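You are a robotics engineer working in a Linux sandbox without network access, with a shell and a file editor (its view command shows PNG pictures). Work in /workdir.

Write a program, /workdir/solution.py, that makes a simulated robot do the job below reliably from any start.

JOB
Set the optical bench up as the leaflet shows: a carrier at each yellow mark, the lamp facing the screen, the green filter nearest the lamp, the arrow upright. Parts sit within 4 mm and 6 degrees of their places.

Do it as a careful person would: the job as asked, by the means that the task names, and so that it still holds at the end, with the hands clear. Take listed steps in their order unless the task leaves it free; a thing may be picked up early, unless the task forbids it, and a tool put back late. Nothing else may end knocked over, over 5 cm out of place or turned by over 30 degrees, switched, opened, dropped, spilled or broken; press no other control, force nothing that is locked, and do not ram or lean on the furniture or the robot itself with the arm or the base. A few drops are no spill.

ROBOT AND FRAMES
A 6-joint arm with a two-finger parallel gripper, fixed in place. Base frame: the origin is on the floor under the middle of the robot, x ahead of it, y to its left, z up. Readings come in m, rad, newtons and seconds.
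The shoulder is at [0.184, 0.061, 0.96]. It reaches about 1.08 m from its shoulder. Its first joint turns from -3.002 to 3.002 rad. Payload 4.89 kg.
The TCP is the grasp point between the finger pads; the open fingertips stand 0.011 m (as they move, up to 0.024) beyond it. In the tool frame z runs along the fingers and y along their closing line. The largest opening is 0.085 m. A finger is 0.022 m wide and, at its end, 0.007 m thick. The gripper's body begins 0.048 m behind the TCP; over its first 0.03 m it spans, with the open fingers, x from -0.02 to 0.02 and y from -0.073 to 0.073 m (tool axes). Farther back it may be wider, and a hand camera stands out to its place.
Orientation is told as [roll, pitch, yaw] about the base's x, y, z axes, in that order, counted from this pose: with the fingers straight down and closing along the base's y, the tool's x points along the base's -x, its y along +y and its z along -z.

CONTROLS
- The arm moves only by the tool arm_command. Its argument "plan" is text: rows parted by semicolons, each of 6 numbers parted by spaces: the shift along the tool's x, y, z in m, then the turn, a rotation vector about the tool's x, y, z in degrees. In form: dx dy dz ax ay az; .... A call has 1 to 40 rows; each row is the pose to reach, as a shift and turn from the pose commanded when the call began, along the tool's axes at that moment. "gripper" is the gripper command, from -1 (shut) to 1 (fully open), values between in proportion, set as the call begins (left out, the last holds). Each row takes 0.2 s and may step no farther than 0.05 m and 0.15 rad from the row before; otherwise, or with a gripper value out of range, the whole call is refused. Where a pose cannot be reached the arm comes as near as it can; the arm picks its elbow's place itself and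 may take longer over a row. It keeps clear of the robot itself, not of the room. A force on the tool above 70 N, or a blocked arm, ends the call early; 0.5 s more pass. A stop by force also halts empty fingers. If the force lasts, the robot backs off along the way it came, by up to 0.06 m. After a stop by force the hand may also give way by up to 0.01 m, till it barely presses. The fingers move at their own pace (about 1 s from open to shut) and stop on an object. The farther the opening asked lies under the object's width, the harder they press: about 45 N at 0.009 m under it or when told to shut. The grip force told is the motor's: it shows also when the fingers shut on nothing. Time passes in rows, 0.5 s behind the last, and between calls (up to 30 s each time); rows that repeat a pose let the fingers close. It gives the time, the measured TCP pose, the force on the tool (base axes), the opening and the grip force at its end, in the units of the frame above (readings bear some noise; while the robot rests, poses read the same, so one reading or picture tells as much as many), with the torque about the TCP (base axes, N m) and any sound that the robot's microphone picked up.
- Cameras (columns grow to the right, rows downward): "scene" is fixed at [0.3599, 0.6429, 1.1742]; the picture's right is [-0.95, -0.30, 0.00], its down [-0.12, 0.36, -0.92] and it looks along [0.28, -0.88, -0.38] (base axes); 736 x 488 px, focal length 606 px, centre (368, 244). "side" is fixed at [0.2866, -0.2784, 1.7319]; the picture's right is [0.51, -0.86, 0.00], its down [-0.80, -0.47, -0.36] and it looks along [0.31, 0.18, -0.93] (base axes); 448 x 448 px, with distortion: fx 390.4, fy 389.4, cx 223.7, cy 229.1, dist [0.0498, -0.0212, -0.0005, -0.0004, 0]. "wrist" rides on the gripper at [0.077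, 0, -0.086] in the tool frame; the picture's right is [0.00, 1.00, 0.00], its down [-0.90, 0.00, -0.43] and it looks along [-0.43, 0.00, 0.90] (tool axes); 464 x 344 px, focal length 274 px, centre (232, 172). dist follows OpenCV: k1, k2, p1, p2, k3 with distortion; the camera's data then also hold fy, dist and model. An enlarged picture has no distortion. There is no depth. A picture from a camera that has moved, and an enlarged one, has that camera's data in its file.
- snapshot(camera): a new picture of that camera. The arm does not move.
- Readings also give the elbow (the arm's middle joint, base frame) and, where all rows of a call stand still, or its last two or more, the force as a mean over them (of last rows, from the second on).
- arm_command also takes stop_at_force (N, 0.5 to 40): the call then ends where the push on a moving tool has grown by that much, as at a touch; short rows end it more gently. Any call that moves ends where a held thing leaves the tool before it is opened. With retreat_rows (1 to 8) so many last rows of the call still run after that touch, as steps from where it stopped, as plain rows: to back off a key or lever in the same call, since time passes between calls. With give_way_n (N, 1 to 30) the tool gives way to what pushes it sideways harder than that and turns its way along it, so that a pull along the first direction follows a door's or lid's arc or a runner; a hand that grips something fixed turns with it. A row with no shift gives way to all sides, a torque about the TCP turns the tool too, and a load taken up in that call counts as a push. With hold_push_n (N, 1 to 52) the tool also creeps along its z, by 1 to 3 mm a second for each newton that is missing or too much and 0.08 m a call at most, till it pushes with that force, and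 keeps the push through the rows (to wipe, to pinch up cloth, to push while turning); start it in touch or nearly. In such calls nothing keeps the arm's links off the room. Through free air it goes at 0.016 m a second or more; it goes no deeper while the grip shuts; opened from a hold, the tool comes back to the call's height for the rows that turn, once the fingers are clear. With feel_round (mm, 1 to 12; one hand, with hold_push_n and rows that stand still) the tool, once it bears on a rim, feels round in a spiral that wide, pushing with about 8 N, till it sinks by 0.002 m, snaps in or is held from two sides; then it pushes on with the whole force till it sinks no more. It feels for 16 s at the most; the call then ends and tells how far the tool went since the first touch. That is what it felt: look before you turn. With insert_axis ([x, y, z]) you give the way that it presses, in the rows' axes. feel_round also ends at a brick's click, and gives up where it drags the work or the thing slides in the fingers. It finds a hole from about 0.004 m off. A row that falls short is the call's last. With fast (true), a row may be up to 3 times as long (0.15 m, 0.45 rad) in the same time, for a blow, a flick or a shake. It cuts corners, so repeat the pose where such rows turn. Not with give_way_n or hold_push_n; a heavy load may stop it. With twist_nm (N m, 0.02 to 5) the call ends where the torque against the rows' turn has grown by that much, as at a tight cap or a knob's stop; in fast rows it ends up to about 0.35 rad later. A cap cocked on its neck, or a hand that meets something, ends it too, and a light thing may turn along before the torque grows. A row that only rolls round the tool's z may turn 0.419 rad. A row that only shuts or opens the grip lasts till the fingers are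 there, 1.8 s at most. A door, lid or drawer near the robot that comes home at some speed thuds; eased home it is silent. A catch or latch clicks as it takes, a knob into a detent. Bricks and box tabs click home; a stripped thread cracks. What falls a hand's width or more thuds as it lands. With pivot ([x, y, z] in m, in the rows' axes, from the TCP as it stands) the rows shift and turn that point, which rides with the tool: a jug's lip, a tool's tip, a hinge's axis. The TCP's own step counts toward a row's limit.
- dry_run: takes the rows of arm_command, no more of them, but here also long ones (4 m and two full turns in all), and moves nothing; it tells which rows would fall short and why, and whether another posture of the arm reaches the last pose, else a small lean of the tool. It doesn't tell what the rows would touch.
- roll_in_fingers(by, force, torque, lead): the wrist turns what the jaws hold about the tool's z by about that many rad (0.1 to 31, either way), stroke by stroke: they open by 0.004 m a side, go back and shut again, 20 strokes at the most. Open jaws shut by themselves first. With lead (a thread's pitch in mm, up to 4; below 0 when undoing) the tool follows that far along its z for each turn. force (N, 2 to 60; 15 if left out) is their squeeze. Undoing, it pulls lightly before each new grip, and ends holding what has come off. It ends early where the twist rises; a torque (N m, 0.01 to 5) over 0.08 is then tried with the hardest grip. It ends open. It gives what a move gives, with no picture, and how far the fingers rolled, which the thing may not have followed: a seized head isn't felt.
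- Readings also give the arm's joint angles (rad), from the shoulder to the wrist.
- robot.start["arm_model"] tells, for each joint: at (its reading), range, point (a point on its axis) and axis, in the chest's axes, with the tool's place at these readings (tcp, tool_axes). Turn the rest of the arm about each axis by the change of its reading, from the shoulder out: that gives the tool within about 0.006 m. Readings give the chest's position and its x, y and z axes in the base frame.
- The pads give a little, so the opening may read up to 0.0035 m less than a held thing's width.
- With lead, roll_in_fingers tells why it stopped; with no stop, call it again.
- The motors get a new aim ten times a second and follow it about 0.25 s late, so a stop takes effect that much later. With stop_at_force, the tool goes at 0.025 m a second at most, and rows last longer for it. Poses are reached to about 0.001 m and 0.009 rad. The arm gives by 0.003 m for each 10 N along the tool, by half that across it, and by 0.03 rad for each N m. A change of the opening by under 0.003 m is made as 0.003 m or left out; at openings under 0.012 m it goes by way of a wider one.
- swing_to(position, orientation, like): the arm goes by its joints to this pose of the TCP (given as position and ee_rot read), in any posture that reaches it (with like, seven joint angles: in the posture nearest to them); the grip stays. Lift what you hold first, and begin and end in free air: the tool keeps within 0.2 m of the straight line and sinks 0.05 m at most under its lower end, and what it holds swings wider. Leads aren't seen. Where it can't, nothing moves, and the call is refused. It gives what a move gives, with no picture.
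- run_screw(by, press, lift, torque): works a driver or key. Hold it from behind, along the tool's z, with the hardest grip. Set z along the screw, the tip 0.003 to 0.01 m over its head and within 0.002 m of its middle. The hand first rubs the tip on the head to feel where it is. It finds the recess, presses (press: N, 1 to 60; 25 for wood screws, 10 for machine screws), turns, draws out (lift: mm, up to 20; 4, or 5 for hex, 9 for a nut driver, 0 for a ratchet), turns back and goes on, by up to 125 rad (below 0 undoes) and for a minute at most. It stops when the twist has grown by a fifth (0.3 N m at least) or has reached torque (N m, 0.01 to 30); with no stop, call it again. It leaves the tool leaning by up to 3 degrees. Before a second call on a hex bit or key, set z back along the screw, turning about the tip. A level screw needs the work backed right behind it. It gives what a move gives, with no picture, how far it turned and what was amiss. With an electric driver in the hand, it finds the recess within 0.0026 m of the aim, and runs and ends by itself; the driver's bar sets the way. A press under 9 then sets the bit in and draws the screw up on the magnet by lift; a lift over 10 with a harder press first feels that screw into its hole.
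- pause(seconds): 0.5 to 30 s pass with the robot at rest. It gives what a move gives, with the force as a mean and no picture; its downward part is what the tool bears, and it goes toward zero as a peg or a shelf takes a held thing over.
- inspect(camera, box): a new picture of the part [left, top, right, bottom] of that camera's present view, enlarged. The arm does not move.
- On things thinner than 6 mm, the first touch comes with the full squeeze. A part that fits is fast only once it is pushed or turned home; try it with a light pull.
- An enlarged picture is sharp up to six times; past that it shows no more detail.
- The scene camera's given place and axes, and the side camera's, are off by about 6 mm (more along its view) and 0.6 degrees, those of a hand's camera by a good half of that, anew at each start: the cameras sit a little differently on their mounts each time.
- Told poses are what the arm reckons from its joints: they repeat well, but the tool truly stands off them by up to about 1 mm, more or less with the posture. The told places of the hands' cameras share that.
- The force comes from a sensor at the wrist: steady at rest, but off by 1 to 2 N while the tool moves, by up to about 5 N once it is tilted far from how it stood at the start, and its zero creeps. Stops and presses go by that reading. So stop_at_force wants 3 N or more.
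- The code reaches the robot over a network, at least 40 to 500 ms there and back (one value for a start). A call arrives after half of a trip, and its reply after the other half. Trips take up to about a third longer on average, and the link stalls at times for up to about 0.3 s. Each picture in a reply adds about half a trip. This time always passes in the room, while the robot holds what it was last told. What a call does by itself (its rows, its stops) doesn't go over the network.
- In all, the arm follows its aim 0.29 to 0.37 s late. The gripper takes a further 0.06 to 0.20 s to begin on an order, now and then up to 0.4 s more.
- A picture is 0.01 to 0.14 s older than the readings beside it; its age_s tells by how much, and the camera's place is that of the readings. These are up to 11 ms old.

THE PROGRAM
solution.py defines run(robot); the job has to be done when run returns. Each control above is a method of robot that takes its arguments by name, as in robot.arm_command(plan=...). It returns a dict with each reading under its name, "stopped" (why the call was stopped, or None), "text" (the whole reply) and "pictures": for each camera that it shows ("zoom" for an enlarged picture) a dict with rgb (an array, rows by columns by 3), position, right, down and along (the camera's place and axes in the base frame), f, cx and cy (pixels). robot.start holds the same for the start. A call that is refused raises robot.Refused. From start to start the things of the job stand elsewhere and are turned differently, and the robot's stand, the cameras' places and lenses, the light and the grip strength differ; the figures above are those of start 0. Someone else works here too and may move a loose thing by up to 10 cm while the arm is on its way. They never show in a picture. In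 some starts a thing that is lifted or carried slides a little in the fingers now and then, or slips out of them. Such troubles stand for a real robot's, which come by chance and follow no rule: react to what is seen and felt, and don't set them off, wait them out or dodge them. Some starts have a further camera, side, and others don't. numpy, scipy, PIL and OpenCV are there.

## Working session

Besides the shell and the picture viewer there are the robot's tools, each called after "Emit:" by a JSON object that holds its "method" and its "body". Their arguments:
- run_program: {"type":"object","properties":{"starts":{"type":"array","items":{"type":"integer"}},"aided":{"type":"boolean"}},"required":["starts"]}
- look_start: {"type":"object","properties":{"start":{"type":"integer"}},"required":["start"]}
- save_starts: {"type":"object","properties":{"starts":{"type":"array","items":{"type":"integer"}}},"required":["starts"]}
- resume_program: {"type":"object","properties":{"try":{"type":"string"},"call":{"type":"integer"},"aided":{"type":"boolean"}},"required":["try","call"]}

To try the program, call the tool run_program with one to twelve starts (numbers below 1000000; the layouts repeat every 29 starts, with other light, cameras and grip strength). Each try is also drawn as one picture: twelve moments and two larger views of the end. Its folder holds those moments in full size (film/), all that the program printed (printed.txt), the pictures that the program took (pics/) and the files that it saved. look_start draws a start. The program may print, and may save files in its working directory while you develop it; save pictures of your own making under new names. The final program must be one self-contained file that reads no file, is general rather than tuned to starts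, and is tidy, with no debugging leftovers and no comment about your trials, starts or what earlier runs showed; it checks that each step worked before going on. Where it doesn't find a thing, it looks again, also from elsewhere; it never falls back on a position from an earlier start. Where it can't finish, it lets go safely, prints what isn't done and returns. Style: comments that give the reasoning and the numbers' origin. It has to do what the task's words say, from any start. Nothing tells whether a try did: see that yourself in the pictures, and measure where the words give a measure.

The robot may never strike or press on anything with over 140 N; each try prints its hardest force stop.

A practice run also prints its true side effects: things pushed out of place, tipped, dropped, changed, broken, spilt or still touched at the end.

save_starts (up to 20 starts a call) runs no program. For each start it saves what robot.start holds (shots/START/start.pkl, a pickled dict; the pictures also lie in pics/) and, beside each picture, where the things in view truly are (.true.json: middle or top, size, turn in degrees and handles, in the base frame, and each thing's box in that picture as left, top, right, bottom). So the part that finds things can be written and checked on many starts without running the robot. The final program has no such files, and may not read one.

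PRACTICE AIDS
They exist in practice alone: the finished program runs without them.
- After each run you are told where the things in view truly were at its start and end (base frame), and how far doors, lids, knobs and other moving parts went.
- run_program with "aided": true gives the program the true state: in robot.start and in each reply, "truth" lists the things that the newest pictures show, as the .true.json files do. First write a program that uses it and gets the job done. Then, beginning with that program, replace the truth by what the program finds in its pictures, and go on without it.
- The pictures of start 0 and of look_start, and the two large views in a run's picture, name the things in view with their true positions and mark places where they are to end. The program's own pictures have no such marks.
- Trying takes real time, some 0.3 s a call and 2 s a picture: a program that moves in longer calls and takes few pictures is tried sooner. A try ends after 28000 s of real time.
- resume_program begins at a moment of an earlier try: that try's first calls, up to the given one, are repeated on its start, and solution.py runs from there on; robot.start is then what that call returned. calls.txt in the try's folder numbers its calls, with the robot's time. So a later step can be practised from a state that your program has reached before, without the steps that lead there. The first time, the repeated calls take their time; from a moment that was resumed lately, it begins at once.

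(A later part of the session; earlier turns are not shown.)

```bash
cd /workdir && cat src/k_job.py
```

```text
# ---------------------------------------------------------------- the job

# The leaflet's steps in their order: each part, and what it goes onto or into.
STEPS = {f"carrier {n}": "rail" for n in range(1, 6)} | {
    "lamp": "carrier 1", "double frame": "carrier 2", "single frame": "carrier 3",
    "lens": "carrier 4", "wide frame": "carrier 5", "filter": "double frame",
    "arrow": "double frame", "aperture": "single frame", "screen": "wide frame"}

# How deep each kind of foot goes in, and how far off it may be as it enters: the grooves
# have 0.5 mm of play and no lead-in, while posts and the ridge have 2 mm tapers.
DEPTH = {"channel": 0.012, "post": 0.022, "plate": 0.038}
AIM = {"channel": 0.9 * MM, "post": 0.9 * MM, "plate": 0.25 * MM}
# Pads that hold a slide aslant meet the frame before the slide is home: it is let go up to
# 12 mm early then, with over two thirds of it guided by the grooves.
SPARE = {"channel": [0], "post": [0], "plate": [0, 0.008, 0.012]}
TOUCH = 5           # newtons that count as meeting something
SQUEEZE = 0.009     # how far under a part's width the jaws are sent, for their full force
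# A picture that shows too little of a thing can leave a fit without a solution.
MISHAPS = Trouble, ValueError


class Job:
    def __init__(self, robot):
        self.arm, self.scene = Arm(robot), Scene()
        self.planner = Planner(self.arm.model, self.scene)
        self.part = self.grip = None        # what the hand holds, and how
        self.held = self.anchor = None      # its pose in the tool frame: now, and since it last slid
        self.origin = None                  # where it was taken from
        self.doubts = False                 # whether something unforeseen calls for taking stock
        self.laps = 0                       # overviews so far
        self.given_up = set()               # parts that get no more tries in this round

    # ------------------------------------------------------------ moving and looking

    def travel(self, goal, opening=None):
        """Go to a pose through free air."""
        load = (self.part, self.held) if self.part else None
        opening_then = self.arm.opening if opening is None else opening
        path = self.planner.route(self.arm.pose, goal, opening_then, load)
        if path is None:
            raise NoWay("no free way")
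        if opening_then < self.arm.opening - 0.005:
            self.arm.jaws(opening)
        if not self.arm.follow(path + [goal], opening):
            self.doubts = True
            raise Trouble("the arm was stopped on its way")

    def overview(self):
        """Pictures of the whole table from two arcs round the robot, 0.2 m above its shoulder;
        they show each spot from at least two sides. Each lap looks from slightly elsewhere."""
        base, views = self.arm.model.base, []
        aside, inward = [(0, 0), (5, 0.05), (-5, -0.04)][self.laps % 3]
        self.laps += 1
        for radius, tilt, bearings in [(0.47 - inward, 8, np.linspace(38, -57, 6)),
                                       (0.76 - abs(inward), 3, np.linspace(-57, 27, 8))]:
            for bearing in bearings + aside:
                R = turn(Z, bearing)
                goal = pose(R @ turn(Y, tilt) @ DOWN, base + R @ [radius, 0, 0.19])
                if self.scene.height is None:
                    above = self.planner.raised(self.arm.pose, goal[2, 3])
                    path = line(self.arm.pose, above, 0.035) + self.planner.arc(above, goal)
                    self.arm.follow(path + [goal], FULL_OPENING)
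                else:
                    with contextlib.suppress(NoWay):
                        self.travel(goal, FULL_OPENING)
                views.append(self.arm.picture())
        return views

    def close_ups(self, thing, points, distance_to=0.23, spin=0):
        """Enlarged pictures of some points of a thing, from up to three sides."""
        middle = (points.min(0) + points.max(0)) / 2
        some = points[::len(points) // 60 + 1]
        views = []
        for tool in self.planner.looks(middle, some, 3, self.scene.solids(thing), self.arm.pose,
                                       distance_to, spin):
            with contextlib.suppress(NoWay):
                self.travel(tool, FULL_OPENING)
                views.append(self.arm.picture(middle + 1.15 * (points - middle)))
        return views

    def get_bearings(self):
        """Find the table and the rail, in up to three laps, and then the rest."""
        views = []
        for _ in range(3):
            try:
                views += self.overview()
                self.arm.optics.learn_tint(views)
                self.scene.find_table(views)
                if self.scene.find_rail(views):
                    return self.survey(views)
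            except MISHAPS as trouble:
                print(f"Looking round: {trouble}")
        raise Trouble("the rail is not to be seen")

    def survey(self, views):
        """Measure the camera's seat on the rail's edges, and find all things in an overview."""
        scene = self.scene
        rail, leaflet = scene["rail"], scene["leaflet"]
        scene.height = rail.pose[2, 3]
        scene.locate(leaflet, views)        # the one thing tall enough to be in the way
        # Only a turn of the wrist tells a camera that sits aside from a rail that lies aside.
        end = apply(rail.pose, rail.shape.skin[rail.shape.skin[:, 0] < -0.13])
        ends = [view for spin in (-115, 0, 115) for view in self.close_ups(rail, end, 0.28, spin)]
        for _ in range(2):
            rail.pose = calibrate(self.arm.optics, rail.shape, rail.pose, views + ends)
            scene.read_marks(views)
        scene.find_table(views, rail.pose[2, 3])
        leaflet.pose = None
        scene.take_stock(views)
        # The carriers are alike: number them along the rail, which keeps their ways short.
        carriers = [scene[name] for name, base in STEPS.items() if base == "rail"]
        found = sorted((c.pose for c in carriers if c.pose is not None),
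                       key=lambda T: (inv(rail.pose) @ T)[0, 3])
        for carrier, T in itertools.zip_longest(carriers, found):
            carrier.pose = T

    def look_for(self, thing, but_not=()):
        """Take stock of the whole table anew. A thing that is missing gets a closer look round
        its trace, from other sides each time."""
        views, self.doubts = self.overview(), False
        if thing.pose is None and thing.trace is not None:
            patch = grid(*(thing.trace[:2, None] + np.linspace(-0.1, 0.1, 5)), [self.scene.height])
            views += self.close_ups(thing, patch.reshape(-1, 3), 0.3, 60 * (self.laps % 3 - 1))
        self.scene.take_stock(views, {thing: but_not})

    def examine(self, thing):
        """Measure a part's pose from close by. If it is not there, look for it all over.
        A good fit has over two thirds of its edges matched; a poorer one needs a second look."""
        scene, mistaken = self.scene, []
        for attempt in range(5):
            if thing.pose is None:
                self.look_for(thing, mistaken)
            if thing.pose is None:
                continue
            expected = thing.middle
            if thing.trace is None:
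                thing.trace = expected
            views = self.close_ups(thing, apply(thing.pose, thing.shape.skin),
                                   spin=(0, 45, -45)[attempt % 3])
            T, score = scene.find(thing, views, expected) if len(views) > 1 else (None, 0)
            if score < 0.22:
                thing.pose = None
                mistaken.append(expected)
                continue
            thing.pose, quality = refine(thing.shape, T, views, scene.solids(thing), FREE,
                                         blurs=(0.6, 0.4, 0.3))
            if np.linalg.norm(thing.middle - expected) > 0.02:
                self.look_for(thing)        # someone has been here, and may have moved more
            elif quality > (0.66 if attempt < 2 else 0.5):
                thing.trace = thing.middle
                return
            elif quality < 0.5:
                thing.pose = None
        raise Impasse(f"the {thing.name} is not to be found")

    # ------------------------------------------------------------ places

    def goals(self, part):
        """The poses in which a part is at its place, given where its base is now."""
        rail, base = self.scene["rail"].pose, self.scene[STEPS[part.name]]
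        if base.pose is None:
            raise Trouble(f"the {base.name} is gone")
        along = unit(rail[:3, 0] * [1, 1, 0])
        level = np.column_stack([along, np.cross(Z, along), Z])
        if part.foot == "channel":
            mark = self.scene.marks[list(STEPS).index(part.name)]
            T = pose(level, apply(rail, np.array([mark, 0, 0.022])))
        elif part.foot == "post":
            # The part's +y, which is where the lamp shines, points up the scale to the screen.
            T = pose(level @ turn(Z, -90), apply(base.pose, np.array(base.seats["post"][0]) * MM))
        else:
            grooves = [base.pose @ pose(p=np.array(seat) * MM) for seat in base.seats["plate"]]
            T = (min if part.name == "filter" else max)(grooves, key=lambda T: T[:3, 3] @ along)
        return [T @ twin for twin in part.twins]

    def misplacement(self, part):
        """How far a part is from its place, as a share of the 4 mm and 6 degrees allowed."""
        return min(max(np.linalg.norm(apply(T, part.shape.middle) - part.middle) / 0.004,
                       angle(T, part.pose) / 6) for T in self.goals(part))

    # ------------------------------------------------------------ picking and placing

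    def pick(self, part, grip, room):
        """Take a part and lift it clear. It is looked at again just before the jaws go round
        it, since it may have been moved."""
        arm, scene = self.arm, self.scene

        def look():
            view, solids = arm.picture(apply(part.pose, part.shape.corners)), scene.solids(part)
            if len(view.edges(part.shape, part.pose, solids)[0]) < 25:
                return      # something else is in the camera's way
            T, quality = refine(part.shape, part.pose, [view], solids,
                                (0.7, 0.7, 0.4, 0.4, 0.4, 0.5), blurs=(1, 0.6, 0.35))
            if quality < 0.4:
                raise Trouble(f"the {part.name} is no longer where it was")
            part.pose = T

        hover = backed(part.pose @ grip.tool, RUN_UP)
        self.travel(hover, grip.opened(room))
        look()
        try:
            if not arm.slide_to(part.pose @ grip.tool, 0.005, TOUCH):
                self.doubts = True
                raise Trouble(f"the hand met something on its way to the {part.name}")
            look()
            arm.settle(part.pose @ grip.tool, 0.9 * MM)
            arm.jaws(grip.width - SQUEEZE)
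            if not -min(0.0045, grip.width / 2) < arm.opening - grip.width < 0.003:
                arm.jaws(grip.opened(room))
                raise Trouble(f"the jaws did not close squarely on the {part.name}")
        except Trouble:
            arm.slide_to(hover, 0.008)
            raise
        self.part, self.grip, self.origin = part, grip, part.pose
        self.held = self.anchor = inv(arm.pose) @ part.pose
        # An upright part may stand in a seat, which it leaves along its own axis.
        standing = upright(part.pose)
        way_out = None if standing else self.planner.escape(arm.pose, arm.opening, (part, self.held))
        if way_out is None:
            up = part.pose[:3, 2] if standing else Z
            way_out = line(arm.pose, shifted(arm.pose, RUN_UP * up), 0.005)
        if not arm.follow(way_out, touch=20):
            raise Trouble(f"the {part.name} did not come up")
        self.sight()

    def holds(self):
        """Whether the part is still between the jaws; empty, they close further."""
        return self.arm.opening > self.grip.width - min(0.005, self.grip.width / 2)

    def let_go(self, room):
        """Open the jaws and draw the hand back along the fingers."""
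        part, self.part = self.part, None
        part.pose = self.arm.pose @ self.held
        part.trace = part.middle
        self.arm.jaws(self.grip.opened(room))
        self.arm.slide_to(backed(self.arm.pose, RUN_UP), 0.008)

    def sight(self, base=None):
        """Measure how the part sits in the jaws, and in the same picture where its base is:
        what the camera gets wrong about the one, it gets wrong about the other."""
        arm, part, scene = self.arm, self.part, self.scene
        if not self.holds():
            raise Trouble(f"the {part.name} has slipped out")
        points = apply(arm.pose @ self.anchor, part.shape.corners)
        view = arm.picture(np.vstack([points + 0.008 * Z, points - (0.04 if base else 0.015) * Z]))
        T, quality, slid = scene.in_jaws(part, self.grip, arm.pose @ self.anchor, view)
        if quality < 0.35:
            raise Trouble(f"the {part.name} is not to be seen in the jaws")
        part.pose, self.held = T, inv(arm.pose) @ T
        if slid:
            self.anchor = self.held
        if base is not None:
            play = (0.7, 0.7, 0.3, 0.4, 0.4, 0.6) if base.pinches else (1, 1, 0.2, 0.02, 0.02, 0.05)
            T, quality = refine(base.shape, base.pose, [view], scene.solids(base), play,
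                                blurs=(1.5, 1, 0.6, 0.35, 0.25))
            if quality < 0.3:
                self.doubts = True
                raise Trouble(f"the {base.name} is no longer where it was")
            base.pose = T

    def insert(self, seat, base=None, spare=0):
        """Lower the held part into a seat, a function that gives the part's pose there, but for
        the last `spare` metres. Where it stands up on a rim, lift it, look again and try a
        little to one side."""
        arm, part = self.arm, self.part
        depth = DEPTH[part.foot]

        def tool(height, aside=(0, 0)):
            return seat() @ pose(p=(*aside, height)) @ inv(self.held)

        def short():
            return (inv(seat()) @ arm.pose @ self.held)[2, 3]

        self.travel(tool(depth + 0.016))
        self.sight(base)
        if self.planner.clearance(tool(spare), arm.opening, but=part) < 0:
            raise Trouble(f"the {part.name} has slid too far in the jaws")
        asides = [(0, 0)] * 3 + [(0, 1), (0, -1), (1, 0), (-1, 0), (1, 1), (-1, -1), (1, -1), (-1, 1)]
        for aside in np.array(asides) * 2 * AIM[part.foot]:
            arm.slide_to(tool(depth + 0.002, aside), 0.003, TOUCH)
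            self.sight(base)
            arm.settle(tool(depth + 0.002, aside), AIM[part.foot])
            entered, near = tool(depth - 0.004, aside), tool(spare + 0.002, aside)
            arm.follow(line(arm.pose, entered, 0.001) + line(entered, near, 0.003)
                       + line(near, tool(spare - 0.0015, aside), 0.0005), touch=TOUCH)
            if short() > spare + 0.003:
                self.sight()
            # Over half way in, a part is guided and sinks home by itself.
            if short() < 0.45 * depth:
                return
            arm.slide_to(shifted(arm.pose, (depth + 0.003 - short()) * Z), 0.004)
        raise Trouble(f"the {part.name} does not go in")

    def lay_down(self, goal):
        """Lower the held part until it touches what is under it."""
        arm = self.arm
        self.travel(shifted(goal, 0.025 * Z) @ inv(self.held))
        self.sight()
        near, through = (shifted(goal, by * Z) @ inv(self.held) for by in (0.003, -0.003))
        arm.follow(line(arm.pose, near, 0.004, 2) + line(near, through, 0.0006), touch=4)

    def put_back(self):
        if self.part.foot != "channel" and upright(self.origin):
            self.insert(lambda: self.origin)
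        else:
            self.lay_down(self.origin)

    def set_aside(self):
        """Set the part down just as it hangs in the jaws: on the bare table, if a way is free."""
        arm = self.arm
        corners = apply(arm.pose @ self.held, self.part.shape.corners)
        foot = np.r_[corners.mean(0)[:2], corners[:, 2].min()]
        for spot in self.planner.free_spots(self.part):
            with contextlib.suppress(NoWay):
                self.travel(shifted(arm.pose, spot + 0.04 * Z - foot))
                break
        lowest = bottom(self.part.shape, arm.pose @ self.held)
        arm.slide_to(shifted(arm.pose, (self.scene.height - 0.02 - lowest) * Z), 0.003, 4)

    def unload(self):
        """Empty the hand after a trouble."""
        part = self.part
        for way in self.put_back, self.set_aside, self.set_aside:
            self.arm.jaws(self.grip.width - SQUEEZE)
            if not self.holds():
                part.trace = apply(self.arm.pose @ self.held, part.shape.middle)
                part.trace[2] = self.scene.height + 0.03
                self.part = part.pose = None
                self.doubts = True
                self.arm.slide_to(backed(self.arm.pose, 0.02), 0.008, TOUCH)
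                return
            try:
                way()
                break
            except Trouble as trouble:
                print(f"{part.name}: {trouble}")
        self.let_go(4 * MM)

    def drag(self, part):
        """Draw a part that no grip reaches into the open, with the shut fingertips on it."""
        arm, plan = self.arm, self.planner.drag(part)
        if plan is None:
            raise Impasse(f"no grip on the {part.name} is free")
        tool, shift = plan
        self.travel(backed(tool, RUN_UP), 0)
        self.doubts = True      # it may shove other things
        arm.slide_to(backed(tool, 0.008), 0.005, TOUCH)
        if not arm.slide_to(backed(tool, -0.008), 0.001, 3):
            start = arm.pose
            arm.follow(line(start, shifted(start, shift), 0.003), push=4)
            part.pose = shifted(part.pose, (arm.pose - start)[:3, 3])
            part.trace = part.middle
        arm.slide_to(backed(arm.pose, RUN_UP), 0.008)

    def move(self, part):
        """One handover: to the part's place, or to the table if it has to be gripped anew."""
        home = self.goals(part)
        goals = [shifted(T, spare * Z) for spare in SPARE[part.foot] for T in home]
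        move = self.planner.next_move(part, goals)
        if move is None:
            self.drag(part)
            return
        _, grip, room, goal, room_after = move
        try:
            self.pick(part, grip, room)
            if any(goal is T for T in goals):
                self.insert(lambda: min(self.goals(part), key=lambda T: angle(T, goal)),
                            self.scene[STEPS[part.name]], goal[2, 3] - home[0][2, 3])
            else:
                self.lay_down(goal)
        except Trouble:
            distrust(part, grip)
            raise
        self.let_go(room_after)

    def take_off(self, part):
        """Lay a part on the table to free its base, or first a part that stands in it."""
        while self.scene.riders(part):
            part = self.scene.riders(part)[0]
        self.examine(part)
        move = self.planner.handover(part, part.pose, self.planner.stops(part), MOST_LEAN, {})
        if move is None:
            raise Impasse(f"no grip on the {part.name} is free")
        _, grip, room, goal, room_after = move
        self.pick(part, grip, room)
        self.lay_down(goal)
        self.let_go(room_after)

    def fit(self, part):
        """Bring a part to its place, once its base is seen at its own. Returns how many times
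        the part was handled, or None if it is not at its place in the end."""
        base, troubles = self.scene[STEPS[part.name]], collections.Counter()
        for handled in range(0 if part in self.given_up else 10):
            try:
                if self.part:
                    self.unload()
                if self.doubts:
                    self.look_for(part)
                self.examine(part)
                riders = self.scene.riders(part)
                # What is yet to bear other parts has to leave them some of the allowance.
                limit = 0.55 if part.seats and not riders and handled < 6 else 0.9
                if base.pose is not None and self.misplacement(part) < limit:
                    return handled
                if base.pinches and self.fit(base) is None:
                    break
                if riders:
                    self.take_off(riders[0])
                else:
                    self.move(part)
            except MISHAPS as trouble:
                print(f"{part.name}: {trouble}")
                troubles[str(trouble)] += 1
                # Chance may strike thrice, but a part that stays hidden or blocked is no chance.
                if troubles[str(trouble)] == (2 if isinstance(trouble, Impasse) else 4):
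                    break
        self.given_up.add(part)
        return None

    def withdraw(self):
        """End with an empty hand, well above the bench."""
        if self.part:
            self.unload()
        self.travel(self.planner.raised(self.arm.pose, self.scene.height + 0.35))

    def run(self):
        """Work through the steps, then check them all again until nothing needs handling."""
        handled = dict.fromkeys(STEPS)
        try:
            self.get_bearings()
            for _ in range(4):
                self.given_up.clear()
                handled = {name: self.fit(self.scene[name]) for name in STEPS}
                if not any(handled.values()):
                    break
            self.withdraw()
        except Trouble as trouble:
            print(f"Stopped: {trouble}.")
        for name, times in handled.items():
            if times is None:
                print(f"Not done: the {name} is not at its place.")


def run(robot):
    Job(robot).run()
```

```bash
cd /workdir && cat src/h_scene.py
```

```text
# ---------------------------------------------------------------- what stands where

# The part of the room that the arm can reach, ahead of the robot.
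REACH_X, REACH_Y = (0.25, 1.15), (-0.85, 0.65)
RAIL_X = np.arange(-360, 360, 0.5)      # mm along the rail, to well beyond its ends


class Scene:
    """The table and the things on it, as far as they have been seen."""

    def __init__(self):
        self.things = kit()
        self.rng = np.random.default_rng(0)
        self.height = self.top = self.bare = self.marks = None

    def __getitem__(self, name):
        return self.things[name]

    def others(self, *but):
        return [t for t in self.things.values() if t.pose is not None and t not in but]

    def solids(self, *but):
        return [t.solid for t in self.others(*but)]

    def find_table(self, views, height=None):
        """The table's height is that at which the views agree best on what is table top;
        its outline is the hull of the large patches of that colour."""
        def shares(height, step):
            cells = grid(np.arange(*REACH_X, step), np.arange(*REACH_Y, step), [height])[:, :, 0]
            share, count = vote(views, cells.reshape(-1, 3), "table")
            return cells, share.reshape(cells.shape[:2]), count.reshape(cells.shape[:2])

        def discord(height):
            _, share, count = shares(height, 6 * MM)
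            return np.sum(share * (1 - share) * (count > 1)) / (np.sum(share * (count > 1)) + 1)

        if height is None:
            height = min(np.arange(0.56, 0.92, 0.02), key=discord)
            height = min(height + np.arange(-15, 16, 3) * MM, key=discord)
        cells, share, _ = shares(height, 5 * MM)
        labels, _ = ndimage.label(ndimage.binary_opening(share > 0.7, iterations=3))
        sizes = np.bincount(labels.ravel())
        patches = (labels > 0) & (sizes[labels] > 0.05 * sizes[1:].max())
        self.height, self.top = height, ConvexHull(cells[patches][:, :2]).equations
        room = ndimage.distance_transform_edt(patches) * 5 * MM
        self.bare = cells[::4, ::4][room[::4, ::4] > 0.04]

    def off_table(self, points):
        """How far points lie outside the table's outline."""
        return (points[..., :2] @ self.top[:, :2].T + self.top[:, 2]).max(-1)

    def find_rail(self, views):
        """The rail is where five yellow patches, each the size of a mark, lie on a line."""
        step = 2 * MM
        cells = grid(np.arange(*REACH_X, step), np.arange(*REACH_Y, step), [self.height + 0.018])
        share, _ = vote(views, cells.reshape(-1, 3), "yellow")
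        labels, n = ndimage.label(share.reshape(cells.shape[:2]) > 0.4)
        patches = [cells[labels == k + 1][:, 0] for k in range(n)]
        spots = np.array([p.mean(0) for p in patches if 500 < len(p) * (step / MM)**2 < 1800])
        guesses = []
        for a, b in itertools.permutations(spots, 2):
            along = unit(b - a)
            row = spots[np.linalg.norm(np.cross(spots - a, along), axis=1) < 6 * MM]
            places = np.sort((row - a) @ along)
            if len(row) == 5 and np.ptp(places) < min(0.47, np.linalg.norm(b - a) + MM):
                R = np.column_stack([along, np.cross(Z, along), Z])
                # The scale lies 29 mm beside the ridge, with all marks within the ridge's ends.
                guesses += [(pose(R, a + R @ [x, 0.029, -0.018]), (places - x) / MM)
                            for x in np.arange(places[-1] - 0.235, places[0] + 0.235, 3 * MM)]
        if not guesses:
            return False
        plain = the_rail().shape
        sketches = [Sketch(view, spots.mean(0), []) for view in views]
        scores = likeness(plain, np.array([T[:3, :3] for T, _ in guesses]),
                          np.array([apply(T, plain.middle) for T, _ in guesses]), sketches, 2.5)
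        T, marks = guesses[scores.argmax()]
        rail = self.things.setdefault("rail", the_rail())
        rail.shape = rail_shape(marks)
        rail.pose, _ = refine(rail.shape, T, views, [], (8, 8, 15, 0.1, 0.1, 1),
                              blurs=(8, 6, 5, 4, 3, 2))
        # Its long edges say nothing of where it ends: there the dark feet stick out beside
        # the plate, and the table begins.
        feet = self.along_rail(views, (34, 38, 42), 10, "dark")
        table = self.along_rail(views, (-30, -15, 0, 15), 14, "table")

        def endings(middle):
            out = np.abs(RAIL_X - middle)
            return ((feet - table)[(out > 222) & (out < 248)].mean()
                    + (table - feet)[(out > 258) & (out < 284)].mean())

        rail.pose = rail.pose @ pose(p=max(np.arange(-70, 70), key=endings) * MM * X)
        if not self.read_marks(views):
            return False
        rail.pose, _ = refine(rail.shape, rail.pose, views, [], (8, 8, 8, 0.1, 0.1, 1),
                              blurs=(4, 3, 2, 1.5))
        return True

    def along_rail(self, views, ys, z, colour):
        """How much of a colour shows at each RAIL_X, on a strip given in the rail's frame."""
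        strip = apply(self["rail"].pose, grid(RAIL_X, ys, [z]).reshape(-1, 3) * MM)
        return vote(views, strip, colour)[0].reshape(len(RAIL_X), -1).mean(1)

    def read_marks(self, views):
        """Measure the middles of the yellow marks along the rail."""
        yellow = self.along_rail(views, np.arange(-40, -17, 2), 18, "yellow") > 0.3
        labels, n = ndimage.label(ndimage.binary_closing(yellow, iterations=8) & (abs(RAIL_X) < 250))
        runs = [RAIL_X[labels == k + 1] for k in range(n)]
        marks = [run.mean() for run in runs if np.ptp(run) > 25]
        if len(marks) == 5:
            self.marks = np.array(marks) * MM
            self["rail"].shape = rail_shape(marks)
        return len(marks) == 5

    def patches(self, thing, views, around, reach):
        """Clouds of points in the air that the views show in the thing's colour and that no
        other thing accounts for; all over the table, or within reach of a point."""
        step, others = 6 * MM, self.others(thing)
        spans = [REACH_X, REACH_Y] if around is None else around[:2, None] + [-reach, reach]
        cells = grid(*(np.arange(*span, step) for span in spans),
                     self.height + np.arange(2, 170 if thing.pinches else 40, 8) * MM)
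        points = cells.reshape(-1, 3)
        hiders = [t.solid for t in others if t.pinches and around is not None]
        share, count = vote(views, points, thing.colour, hiders)
        k = np.flatnonzero((share > 0.6) & (count >= min(2, len(views))))
        k = k[self.off_table(points[k]) < 0.01]
        for other in others:
            alike = other.shape.skin[np.isin(other.shape.colours, thing.alike)]
            if len(alike) and len(k):
                local = apply(inv(other.pose), points[k])
                k = k[(KDTree(alike).query(local)[0] > 8 * MM) & (other.shape.gap(local) > 0)]
        mask = np.zeros(len(points), bool)
        mask[k] = True
        labels, _ = ndimage.label(mask.reshape(cells.shape[:3]), np.ones((3, 3, 3)))
        sizes = np.bincount(labels.ravel())[1:]
        return [cells[labels == k + 1] for k in np.argsort(-sizes)[:10] if sizes[k] >= 5]

    def guesses(self, thing, clouds, at_rest, n):
        """For each cloud, n orientations and middles that put the thing's colour into it: at
        rest on the table, or else in any orientation and at any height."""
        shape, rng = thing.shape, self.rng
        painted = shape.skin[(shape.colours == thing.colour) & (shape.skin[:, 2] < 0.09)]
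        anchor, corners = painted.mean(0) - shape.middle, shape.corners - shape.middle
        for cloud in clouds:
            lying = Rotation.from_euler("z", rng.random((n, 1)) * 2 * np.pi).as_matrix()
            lying = lying @ rng.choice(thing.rests, n)
            if not at_rest:
                R = Rotation.random(n, rng).as_matrix()
                R[::5] = lying[::5]         # it may lie squarely on another thing
                some = (rng.choice(painted, n) - shape.middle)[..., None]
                middle = rng.choice(cloud, n) - (R @ some)[..., 0]
                middle[:, 2] = np.maximum(middle[:, 2], self.height - (R[:, 2] @ corners.T).min(1))
                yield R, middle
                continue
            R = lying
            heights = self.height - (R[:, 2] @ corners.T).min(1) + R[:, 2] @ anchor
            # A cloud is drawn out towards the cameras, so only its slice at that height counts.
            near = np.exp(-0.5 * ((heights[:, None] - cloud[::3, 2]) / 0.008)**2) + 1e-12
            centres = near @ cloud[::3] / near.sum(1, keepdims=True)
            some = cloud[::3][(near * rng.random(near.shape)).argmax(1)]
            places = centres + (some - centres) * rng.random((n, 1))**2
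            yield R, np.c_[places[:, :2], heights] - R @ anchor

    def seats(self, thing):
        """The poses in which a part could stand in a hole or slot of another thing."""
        return [holder.pose @ pose(turn(Z, yaw), np.array(seat) * MM)
                for holder in self.others(thing) for seat in holder.seats.get(thing.foot, ())
                for yaw in ((0, 90, 180, 270)[:4 // len(thing.twins)] if thing.foot == "post" else (0,))]

    def riders(self, thing):
        """The parts that stand in a thing's seats."""
        return [t for t in self.others(thing) for seat in thing.seats.get(t.foot, ())
                if distance(t.pose, thing.pose @ pose(p=np.array(seat) * MM)) < 0.009]

    def post_found(self, thing, T, views, blur):
        """How much of a part's post the views show in this pose: 1 for two long edges in three
        views. Nothing else tells how a round part is rolled."""
        matches = [Matches(view, thing.shape, T, self.solids(thing), 2.5 * blur) for view in views]
        return sum(m.misses(T, blur)[1] @ (m.sure * (m.points[:, 2] < 0.04)) for m in matches) / 160

    def plausibility(self, thing, T, views, showing):
        """From 1 down to 0 for a pose that shows less than the share `showing`, since a few
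        edges match too easily; and halved if it rests on nothing, or sinks into something."""
        shape = thing.shape
        points = apply(T, shape.probes[::len(shape.probes) // 40])
        shown = 1 - np.mean([hidden(points, v.camera[:3, 3], self.solids(thing)) for v in views])
        # A round part may stay at any roll.
        flat = (thing.rests[:, 2] @ T[2, :3]).max() > 0.97 or shape.round.any() and abs(T[2, 1]) < 0.1
        lowest = bottom(shape, T) - self.height
        borne = (flat and lowest < 4 * MM
                 or any(separation(shape, T, t.shape, t.pose) < 3 * MM for t in self.others(thing)))
        seated = any(distance(T, seat) < 8 * MM for seat in self.seats(thing))
        sunk = (thing.pinches and not seated
                and (lowest < -4 * MM or self.overlap(thing, T, 3 * MM) > 0.02))
        if shape.round.any() and not seated:
            shown = min(shown, showing * (0.7 + 0.6 * self.post_found(thing, T, views, 0.5 * MM)))
        return min(1, shown / showing) * (1 if borne and not sunk else 0.5)

    def find(self, thing, views, around=None, but_not=(), reach=0.075):
        """Search the views for a thing, all over the table or within reach of a point, `but_not`
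        near some points. Returns its likeliest pose and a score; true finds score 0.25 to 0.9."""
        shape, solids = thing.shape, self.solids(thing)
        near = np.array([0.7, 0, self.height]) if around is None else around
        showing = 0.25 if len(views) <= 3 else 0.45     # close-ups are sharp enough to tell by less

        def covers(eye):
            """Nearer parts may hide this one, and what others show of its colour is no evidence."""
            depth = np.inf if around is None else np.linalg.norm(around - eye)
            return [([p for p in t.shape.pieces if p.colour in thing.alike or t.pinches
                      and np.linalg.norm(apply(t.pose, p.middle) - eye) < depth], t.pose)
                    for t in self.others(thing)]

        sketches = [Sketch(view, near, covers(view.camera[:3, 3])) for view in views]

        def rate(poses, blur):
            return likeness(shape, np.array([T[:3, :3] for T in poses]),
                            np.array([apply(T, shape.middle) for T in poses]), sketches, blur)

        def allowed(point):
            return all(np.linalg.norm(point - other) > 0.035 for other in but_not)

        def judged(T, play, favour):
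            if thing.upended is not None and T[2, 2] < -0.1:
                T = T @ thing.upended
            T, quality = refine(shape, T, views, solids, play, blurs=(2, 1.3, 0.8, 0.5))
            favour *= self.plausibility(thing, T, views, showing)
            favour *= allowed(apply(T, shape.middle))
            # Bare steel mirrors what is round it, so a wrong colour says little against it.
            return T, favour * quality * np.sqrt(rate([T], 1)[0] + 0.12 * (thing.colour == "bare"))

        # A seat hides some of a part's colour, and is where it most likely is.
        seats = [T for T in self.seats(thing) if self.is_vacant(thing, T)
                 and (around is None or np.linalg.norm(apply(T, shape.middle) - around) < reach)]
        found = [(None, 0) if thing.pose is None else judged(thing.pose, thing.play, 1.1)]
        if seats:
            found += [judged(seats[k], SEATED, 1.3) for k in np.argsort(-rate(seats, 2))[:3]]
        clouds = self.patches(thing, views, around, reach) if max(s for _, s in found) < 0.45 else []
        clouds = [cloud for cloud in clouds if allowed(cloud.mean(0))]
        bred = []
        for at_rest in (True, False)[:bool(clouds) * (1 + bool(thing.pinches))]:
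            n = 1000 if at_rest else 2000 if around is None else 40000 // len(clouds)
            R, middle = map(np.vstack, zip(*bred, *self.guesses(thing, clouds, at_rest, n)))
            bred.append(search(shape, R, middle, sketches, self.height, at_rest, self.rng))
            poses = [pose(R, middle - R @ shape.middle) for R, middle in zip(*bred[-1])]
            found += [judged(T, thing.play, 1 if at_rest else 0.75 if around is None else 0.9)
                      for T in poses if self.overlap(thing, T) < 0.35]
        best = max(found, key=lambda fit: fit[1])[0]
        if best is not None and thing.lookalikes:
            poses = best @ np.array(thing.lookalikes)
            scores = (np.array([self.post_found(thing, T, views, 1.5 * MM) for T in poses])
                      if shape.round.any() else rate(poses, 1.5))
            found += [judged(poses[k], thing.play, 1)
                      for k in distinct(poses[:, :3, :3], poses[:, :3, 3], scores, 4, 1, 12)]
        return max(found, key=lambda fit: fit[1])

    def confirms(self, thing, views):
        """Whether the views still show a thing's edges at its pose."""
        play = (1, 1, 1, 1, 1, 1) if thing.pinches else LEVEL
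        return refine(thing.shape, thing.pose, views, self.solids(thing), play, blurs=(1.5, 1))[1] > 0.3

    def overlap(self, thing, T, depth=0):
        """The largest share of a thing's skin that lies over `depth` inside another thing."""
        points = apply(T, thing.shape.skin[::5])
        return max(np.mean(t.shape.gap(apply(inv(t.pose), points)) < -depth)
                   for t in self.others(thing))

    def is_vacant(self, thing, T):
        return all(np.linalg.norm(t.middle - apply(T, thing.shape.middle)) > 0.014
                   for t in self.others(thing) if t.pinches)

    def locate(self, thing, views, but_not=()):
        """Search the whole table for a thing, and harder round its trace: what falls may come
        to lie anyhow. The search is one of chance, and what never gets a closer look is given
        more rounds of it."""
        thing.pose = None
        for _ in range(1 if thing.pinches else 4):
            thing.pose, score = self.find(thing, views, but_not=but_not)
            if score > 0.36:
                break
        if thing.trace is not None and score < 0.5:
            far = thing.pose
            if far is not None and np.linalg.norm(thing.middle - thing.trace) > 0.15:
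                thing.pose = None
            near, likelier = self.find(thing, views, thing.trace, but_not, reach=0.15)
            thing.pose, score = max((far, score), (near, 1.3 * likelier), key=lambda fit: fit[1])
        if score < 0.15:
            thing.pose = None

    def take_stock(self, views, but_not=None):
        """Check each thing against an overview, and search for those that have gone.
        `but_not` gives for some things the points near which they are known not to be."""
        if not self.confirms(self["rail"], views):
            self.find_rail(views)
        for thing in self.others(self["rail"]):
            if not self.confirms(thing, views):
                thing.pose = None
        for thing in self.things.values():
            if thing.pose is None:
                self.locate(thing, views, (but_not or {}).get(thing, ()))

    def in_jaws(self, part, grip, expected, view):
        """A held part's pose in a view, how well it fits, and whether the part has slid from
        where it is expected. Between flat pads it can only slide, and turn about the closing
        line; a round part may roll as well."""
        shape, solids = part.shape, self.solids(part)
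        jaws = pose(view.tool[:3, :3], apply(expected, grip.point))
        T, quality = refine(shape, expected, [view], solids, (0.4, 0.4, 0.4, 0.4, 0.5, 0.5), jaws,
                            blurs=(0.8, 0.5, 0.35, 0.25))
        shifts = np.arange(-16, 17, 2) * MM
        slips = grid(shifts, [0], shifts, [0], np.radians(np.arange(-30, 31, 3)), [0]).reshape(-1, 6)
        turns = jaws[:3, :3] @ Rotation.from_rotvec(slips[:, 3:]).as_matrix() @ jaws[:3, :3].T
        R = turns @ expected[:3, :3]
        middle = apply(jaws, slips[:, :3]) + turns @ (apply(expected, shape.middle) - jaws[:3, 3])
        sketch = Sketch(view, jaws[:3, 3], [])
        edge, edges, _, _ = sketch.tally(shape, R, middle, 1.5)
        # Shiny parts lose their colour from so near, so edges alone also pick some guesses.
        best = {k for scores in (edge / (edges + 0.2), likeness(shape, R, middle, [sketch], 1.5))
                for k in distinct(R, middle, scores, 4, 0.004, 7)}
        seeds = [expected] + [pose(R[k], middle[k] - R[k] @ shape.middle) for k in best]
        if shape.round.any():
            seeds += [expected @ roll for roll in part.lookalikes[:2] + part.lookalikes[-2:]]

        def merit(fit):
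            """The farther a slide, the more evidence it takes."""
            moved = np.linalg.norm(apply(fit[0], grip.point) - jaws[:3, 3])
            return fit[1] - 0.015 - 2 * moved - 0.001 * angle(fit[0], expected)

        other = max((refine(shape, seed, [view], solids, (2, 0.6, 2, 2, 3, 2), jaws,
                            blurs=(2, 1.3, 0.8, 0.5, 0.35, 0.25)) for seed in seeds), key=merit)
        return (*other, True) if merit(other) > quality else (T, quality, False)
```

```bash
cd /workdir && cat src/g_search.py; cat rl.py; cat t29.py t30.py t20.py
```

```text
# ---------------------------------------------------------------- searching for a shape

def sphere(n):
    """Directions spread evenly over the sphere."""
    z, a = 1 - (2 * np.arange(n) + 1) / n, np.arange(n) * np.pi * (3 - np.sqrt(5))
    return np.column_stack([np.sqrt(1 - z**2) * np.cos(a), np.sqrt(1 - z**2) * np.sin(a), z])


SIDES = sphere(160)


def spread(weights, n):
    """n indices, drawn evenly in proportion to the weights."""
    total = np.cumsum(weights + 1e-9)
    return np.searchsorted(total, (np.arange(n) + 0.5) / n * total[-1])


EDGES, FACES, HALO = 48, 32, 20          # how many points of each sort stand for a shape


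@functools.lru_cache(maxsize=None)
def aspects(shape):
    """What shows of a shape from each of the SIDES: points of its edges, of its coloured faces
    and of a halo just outside those; the edges' directions; the other points' colours; and
    the coloured area, against its mean over all sides."""
    painted = shape.colours != ""
    numbers = np.array([list(COLOURS).index(c) if c else 0 for c in shape.colours])
    nearest = KDTree(shape.skin).query(shape.points)[1]
    own, rows = [(shape.pieces, np.eye(4))], []
    for side in SIDES:
        eye = shape.middle + 2 * side
        k, sure = shape.showing(eye)
        length = np.linalg.norm(np.cross(shape.along[k], side), axis=1)
        edges = k[spread(sure * length, EDGES)]
        area = np.maximum(shape.normals @ side, 0) * painted
        area[area > 0] *= ~hidden(shape.skin[area > 0] + 0.4 * MM * side, eye, own)
        faces = spread(area, FACES)
        beside = shape.points[k] + 4 * MM * shape.outward(k, side)
        clear = (sure == 1) & painted[nearest[k]] & ~hidden(beside - side, eye, own)
        halo = spread(length * clear, HALO)
        points = np.vstack([shape.points[edges], shape.skin[faces], beside[halo]])
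        rows.append((np.float32(points - shape.middle), np.float32(shape.along[edges]),
                     numbers[np.r_[faces, nearest[k[halo]]]], area.sum()))
    points, along, colours, area = map(np.array, zip(*rows))
    return points, along, colours, area / area.mean()


class Sketch:
    """A view cut down to about 1.3 mm a pixel, for judging thousands of poses at once: its
    colours, and the distance to the nearest edge in each of eight directions."""

    def __init__(self, view, near, solids):
        self.camera = view.camera
        depth = np.linalg.norm(near - self.camera[:3, 3])
        scale = min(1.0, depth / view.f / (1.3 * MM))
        self.f, self.centre = view.f * scale, (view.centre + 0.5) * scale - 0.5

        def small(image):
            return cv2.resize(np.float32(image), None, fx=scale, fy=scale,
                              interpolation=cv2.INTER_AREA)

        self.open = small(view.uncovered(solids)) > 0.99
        self.open[[0, -1]] = self.open[:, [0, -1]] = False
        self.colours = np.array([cv2.GaussianBlur(small(m), (0, 0), 0.8)
                                 for m in view.masks.values()])
        shade = cv2.GaussianBlur(np.log(small(view.rgb) + 40), (0, 0), 0.7)
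        dx, dy = (cv2.Sobel(shade, -1, i, 1 - i, scale=1000 / 8) for i in (1, 0))
        edge = cv2.Canny(dx.astype(np.int16), dy.astype(np.int16), 20, 35, L2gradient=True) > 0
        doubled = np.sum((dy - 1j * dx)**2, 2)          # twice the angle of the edge's run
        self.gaps = np.array([cv2.distanceTransform(
            np.uint8(~edge | (np.abs(np.angle(doubled * np.exp(-2j * a))) > np.pi / 4)),
            cv2.DIST_L2, 3) for a in np.arange(8) * np.pi / 8]).clip(0, 99)

    def tally(self, shape, R, middle, blur):
        """For each pose: the share of its edges that match and that are in view, and the
        area that has the right colour (less the halo's) and that is in view."""
        points, along, colours, area = aspects(shape)
        tallies = np.zeros((4, len(R)))
        ahead = apply(inv(self.camera), middle)
        margin = shape.radius * self.f
        pixels = ahead[:, :2] * self.f + ahead[:, 2:] * self.centre       # times their depth
        k = ((pixels > -margin) & (pixels < ahead[:, 2:] * self.open.shape[::-1] + margin)).all(1)
        R, middle, ahead = R[k], middle[k], ahead[k]
        side = (np.einsum("nij,ni->nj", R, self.camera[:3, 3] - middle) @ SIDES.T).argmax(1)
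        into = np.float32(self.camera[:3, :3].T @ R).transpose(0, 2, 1)
        local = points[side] @ into + np.float32(ahead)[:, None]
        flat = local[..., :2] / np.maximum(local[..., 2:], 0.01)
        u, v = (np.clip(flat[..., k] * self.f + self.centre[k] + 0.5, 0,
                        self.open.shape[1 - k] - 1).astype(int) for k in (0, 1))
        run = along[side] @ into
        run = run[..., :2] - flat[:, :EDGES] * run[..., 2:]
        way = np.rint(np.arctan2(run[..., 1], run[..., 0]) * 8 / np.pi).astype(int) % 8
        seen = self.open[v, u]
        gaps = self.gaps[way, v[:, :EDGES], u[:, :EDGES]]
        edge = np.exp(-0.5 * (gaps / blur)**2) * seen[:, :EDGES]
        colour = self.colours[colours[side], v[:, EDGES:], u[:, EDGES:]] * seen[:, EDGES:]
        colour = colour[:, :FACES].mean(1) - 0.7 * colour[:, FACES:].mean(1)
        tallies[:, k] = [edge.mean(1), seen[:, :EDGES].mean(1), area[side] * colour,
                         area[side] * seen[:, EDGES:EDGES + FACES].mean(1)]
        return tallies


def likeness(shape, R, middle, sketches, blur):
    """How well poses match the sketches, from 0 to about 1. A part of one more view is
    counted as missed, so a pose that is barely in view, or only edge-on, scores low."""
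    batches = [slice(k, k + 4000) for k in range(0, len(R), 4000)]      # to spare memory
    edge, edges, colour, area = np.hstack(
        [sum(s.tally(shape, R[k], middle[k], blur) for s in sketches) for k in batches])
    return np.maximum(colour / (area + 0.7), 0.01) * (0.3 + edge / (edges + 0.3))


def distinct(R, middle, scores, n, apart, degrees):
    """Indices of the n best poses that differ from each other in place or in turn."""
    chosen, scores = [], scores.copy()
    while len(chosen) < n and scores.max() >= 0:
        best = scores.argmax()
        chosen.append(best)
        turned = np.einsum("nij,ij->n", R, R[best]) < 1 + 2 * np.cos(np.radians(degrees))
        scores[~turned & (np.linalg.norm(middle - middle[best], axis=1) < apart)] = -1
    return chosen


def best_apart(points, scores, n, apart):
    """The n best of some points that keep a distance from each other."""
    return points[distinct(np.tile(np.eye(3), (len(points), 1, 1)), points, scores, n, apart, 1)]


def search(shape, R, middle, sketches, floor, level, rng):
    """Breed the best poses from first guesses: each round keeps fewer of them and shakes them
    less. A `level` shape only slides and turns on the table, and none sinks below `floor`."""
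    corners = shape.corners[ConvexHull(shape.corners).vertices] - shape.middle
    free = np.array([1, 1, 0, 0, 0, 1] if level else [1, 1, 0.7, 0.7, 0.7, 1])
    for shake, blur, keep in [(7, 4, 60), (5, 3, 50), (4, 2.5, 30), (3, 2, 20), (2, 1.5, 12),
                              (1.5, 1.2, 8), (1, 1, 6)]:
        scores = likeness(shape, R, middle, sketches, blur)
        best = distinct(R, middle, scores, keep, 0.015, 25)
        parents = np.repeat(best, 900 // len(best))
        noise = rng.normal(size=(len(parents), 6)) * free * shake * MM
        noise *= rng.random(noise.shape) < 0.5
        noise[::900 // len(best)] = 0
        R = Rotation.from_rotvec(noise[:, 3:] * 1.5 / shape.radius).as_matrix() @ R[parents]
        middle = middle[parents] + noise[:, :3]
        if level:       # only its ends tell where a long thing lies lengthwise
            middle += R[:, :, 0] * (1, 1, 0) * rng.permutation(noise[:, :1]) * (shape.radius / 0.03 - 1)
        else:
            middle[:, 2] = np.maximum(middle[:, 2], floor - (R[:, 2] @ corners.T).min(1))
    scores = likeness(shape, R, middle, sketches, 1)
    best = distinct(R, middle, scores, 3, 0.015, 25)
    return R[best], middle[best]


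def vote(views, points, colour, solids=()):
    """The share of the views that show the colour at each of the points, and how many views
    show each point at all. A view has no say against a point that the solids may hide."""
    total, count = np.zeros((2, len(points)))
    for view in views:
        u, v = np.clip(view.project(points)[0] + 0.5, 0, view.size - 1).astype(int).T
        has = view.masks[colour] * view.uncovered()
        total += has[v, u]
        count += np.maximum(has, view.uncovered(solids))[v, u]
    return total / np.maximum(count, 1), count


def grid(*axes):
    return np.stack(np.meshgrid(*axes, indexing="ij"), -1)
from lib import *
class Run:
    def __init__(s,d):
        d=glob.glob(f'runs/{d}*')[0] if not d.startswith('runs') else d
        s.log=pickle.load(open(d+'/log.pkl','rb'));s.kit=kit()
    def view(s,n):
        e=s.log[n];o=Optics();o.mount=e['mount'] if n>21 else s.log[22]['mount'];o.tint=s.log[-1]['tint']
        p=dict(e['pic']);p['rgb']=cv2.imdecode(p['rgb'],1);return View(p,e['opening'],o)
    def scene(s,n):
        e=s.log[n];S=Scene();S.height,S.marks,S.top,S.bare=e['height'],e['marks'],e['top'],s.log[-1].get('bare')
        S.things['rail']=the_rail();S['rail'].shape=rail_shape(S.marks/MM)
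        for k,T in e['poses'].items(): S[k].pose=T
        return S
    def show(s,n,fits=True):
        v=s.view(n);it=[(s.kit[k].shape,T) for k,T,q in s.log[n]['fits'] if k in s.kit] if fits else []
        im=draw(v,it);cv2.putText(im,str(n),(5,20),0,0.6,(255,0,255),2);return im
def mont(ims,cols=2,w=690,f='/tmp/a.png'):
    ims=[cv2.resize(i,(w,int(w*344/464)),interpolation=cv2.INTER_AREA) for i in ims]
    while len(ims)%cols: ims.append(ims[0]*0)
    cv2.imwrite(f,np.vstack([np.hstack(ims[i:i+cols]) for i in range(0,len(ims),cols)])[...,::-1])
if __name__=='__main__':
    R=Run(sys.argv[1]);ns=[a for a in sys.argv[2:]]
    cols=2 if len(ns)<=4 else 3
    mont([R.show(int(n.strip('r')),not n.endswith('r')) for n in ns],cols,690 if cols==2 else 464)
exec(open('rl.py').read().split("if __name__")[0])
import re
out,st=pickle.load(open('runs/021_start633/dry.pkl','rb'));K=Kinematics(st)
good,bad=[],[];C=collections.Counter()
for qs,t in out:
    m=re.match(r'would fall short: row (\d+).*?\(row \d+: (.*?);',t)
    C[m[2] if m else t[:30]]+=1
    if m and 'body' in m[2]: k=int(m[1])-1;bad.append(qs[k]);good+=qs[:k]
    elif m: good+=qs[:int(m[1])-1]
    elif 'every' in t: good+=qs
print(C);good,bad=np.array(good),np.array(bad)
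h=hand_shape(85)
def gaps(q):
    T,p=K.forward(q);across=K._plane(q[0])[1]
    fore=p[0]+np.linspace(0,1,20)[:,None]*(p[1]-p[0])+0.007*across
    up=K.base+np.linspace(0,1,20)[:,None]*(p[0]-K.base)+0.138*across
    P=apply(T,h.probes[::3]);
    from scipy.spatial.distance import cdist
    return cdist(fore,P).min(),cdist(up,P).min(),cdist(p[1:2],P).min()
if __name__=='__main__':
  for q in bad[np.argsort(bad[:,4])]: print(np.degrees(q).round(0),(1000*np.array(gaps(q))).round(0))
  G=good[(good[:,4]>2)|(good[:,2]>2.3)];g=np.array([gaps(q) for q in G])
  print(len(G),np.percentile(g,[0,.5,2,10],axis=0).round(3))
exec(open('t29.py').read().split("if __name__=='__main__':\n  for q in bad")[0])
def info(q):
    T,p=K.forward(q);r=lambda x:np.linalg.norm((x-K.base)[:2]);return np.degrees(q).round(0),'rT %.2f z %.2f r3 %.2f lean %.0f span %.2f'%(r(T[:3,3]),T[2,3],r(p[3]),lean(T),np.linalg.norm(p[1]-K.base))
for q in bad[bad[:,4]<np.radians(143)]: print(*info(q))
print()
for qs,t in out:
    m=re.match(r'would fall short: row (\d+).*?\(row \d+: (.*?);',t)
    if m and 'body' not in m[2]: print(*info(qs[int(m[1])-1]),m[2][:12])
# planner-level simulation with random drops
exec(open('rl.py').read().split("if __name__")[0])
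def first_scene(R):
    for n in range(24,60):
        e=R.log[n]
        if e['marks'] is not None and sum(T is not None for T in e['poses'].values())>=17 and e['poses']['leaflet'] is not None: return R.scene(n)
def chain(J,P,part,verbose=False):
    out=[]
    for k in range(6):
        home=J.goals(part);goals=[shifted(T,s*Z) for s in SPARE[part.foot] for T in home]
        t=time.time();m=P.next_move(part,goals);t=time.time()-t
        if m is None:
            t=time.time();dr=P.drag(part)
            if dr is None: out.append('NOPLAN %.0fs'%(time.time()-t));return False,out
            out.append('drag %.0f lean %.0f %.0fs'%(1000*np.linalg.norm(dr[1]),lean(dr[0]),time.time()-t));part.pose=shifted(part.pose,dr[1])
            if P.route(P.raised(pose(DOWN,[0.5,0,1.0]),1.0),backed(dr[0],RUN_UP),0) is None: out.append('NOROUTE0')
            continue
        c,g,r0,goal,r1=m;direct=any(goal is T for T in goals)
        s='%.1f/r%.1f/w%.0f/l%.0f,%.0f/%s/%.0fs'%(c,g.rank,g.width*1000,lean(part.pose@g.tool),lean(goal@g.tool),'+%.0f'%(1000*(goal[2,3]-home[0][2,3])) if direct else 'via',t)
        look=P.looks(part.middle,apply(part.pose,part.shape.skin)[::20],3,J.scene.solids(part),np.eye(4),0.23,0)
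        if len(look)<2: s+='FEWLOOKS'
        hov=backed(part.pose@g.tool,RUN_UP)
        if look and P.route(look[-1],hov,g.opened(r0)) is None: s+='NOROUTE1'
        held=inv(g.tool);up=shifted(part.pose@g.tool,RUN_UP*Z) if upright(part.pose) else P.escape(part.pose@g.tool,g.width,(part,held))[-1]
        over=(shifted(goal,(DEPTH[part.foot]+0.016-(goal[2,3]-home[0][2,3]))*Z) if direct else shifted(goal,0.025*Z))@g.tool
        if P.route(up,over,g.width,(part,held)) is None: s+='NOROUTE2'
        out.append(s)
        if direct: return 'NO' not in ''.join(out),out
        part.pose=goal
    return False,out
rng=np.random.default_rng(int(sys.argv[1]))
for d in sys.argv[3:]:
    R=Run('runs/'+d);S=first_scene(R);K=Kinematics(R.log[-1]['start']);P=Planner(K,S);J=Job.__new__(Job);J.scene=S
    print('####',d,flush=True)
    for name in STEPS:
        part=S[name];T0=part.pose
        if T0 is None: print(name,'unknown');part.pose=J.goals(part)[0];continue
        ok,out=chain(J,P,part);print('%-13s'%name,'ok ' if ok else 'BAD',out,flush=True)
        G=J.goals(part)[0]
        for i in range(int(sys.argv[2]) if name not in('carrier 1','carrier 2','carrier 4') else 0):
            for _ in range(2000):
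                Rr=turn(Z,rng.random()*360)@part.rests[rng.integers(len(part.rests))]
                if part.foot=='plate' and abs(Rr[2,1])<.9: continue
                p=T0[:3,3]+(G[:3,3]-T0[:3,3])*rng.random()+rng.normal(size=3)*0.05
                T=pose(Rr,p);T[2,3]+=S.height-apply(T,part.shape.corners)[:,2].min()
                if S.off_table(apply(T,part.shape.corners)).max()<0 and all(min(separation(part.shape,U,t.shape,t.pose),separation(t.shape,t.pose,part.shape,U))>0.001 for t in S.others(part) for U in (T,shifted(T,0.01*Z),shifted(T,0.02*Z))): break
            part.pose=T;near=min(separation(part.shape,T,t.shape,t.pose) for t in S.others(part))
            ok,out=chain(J,P,part);print('   drop up',Rr[2].round(1),'near %.0f r %.2f'%(near*1000,np.linalg.norm((T[:3,3]-K.base)[:2])),'ok ' if ok else 'BAD',out,flush=True)
        part.pose=G
```

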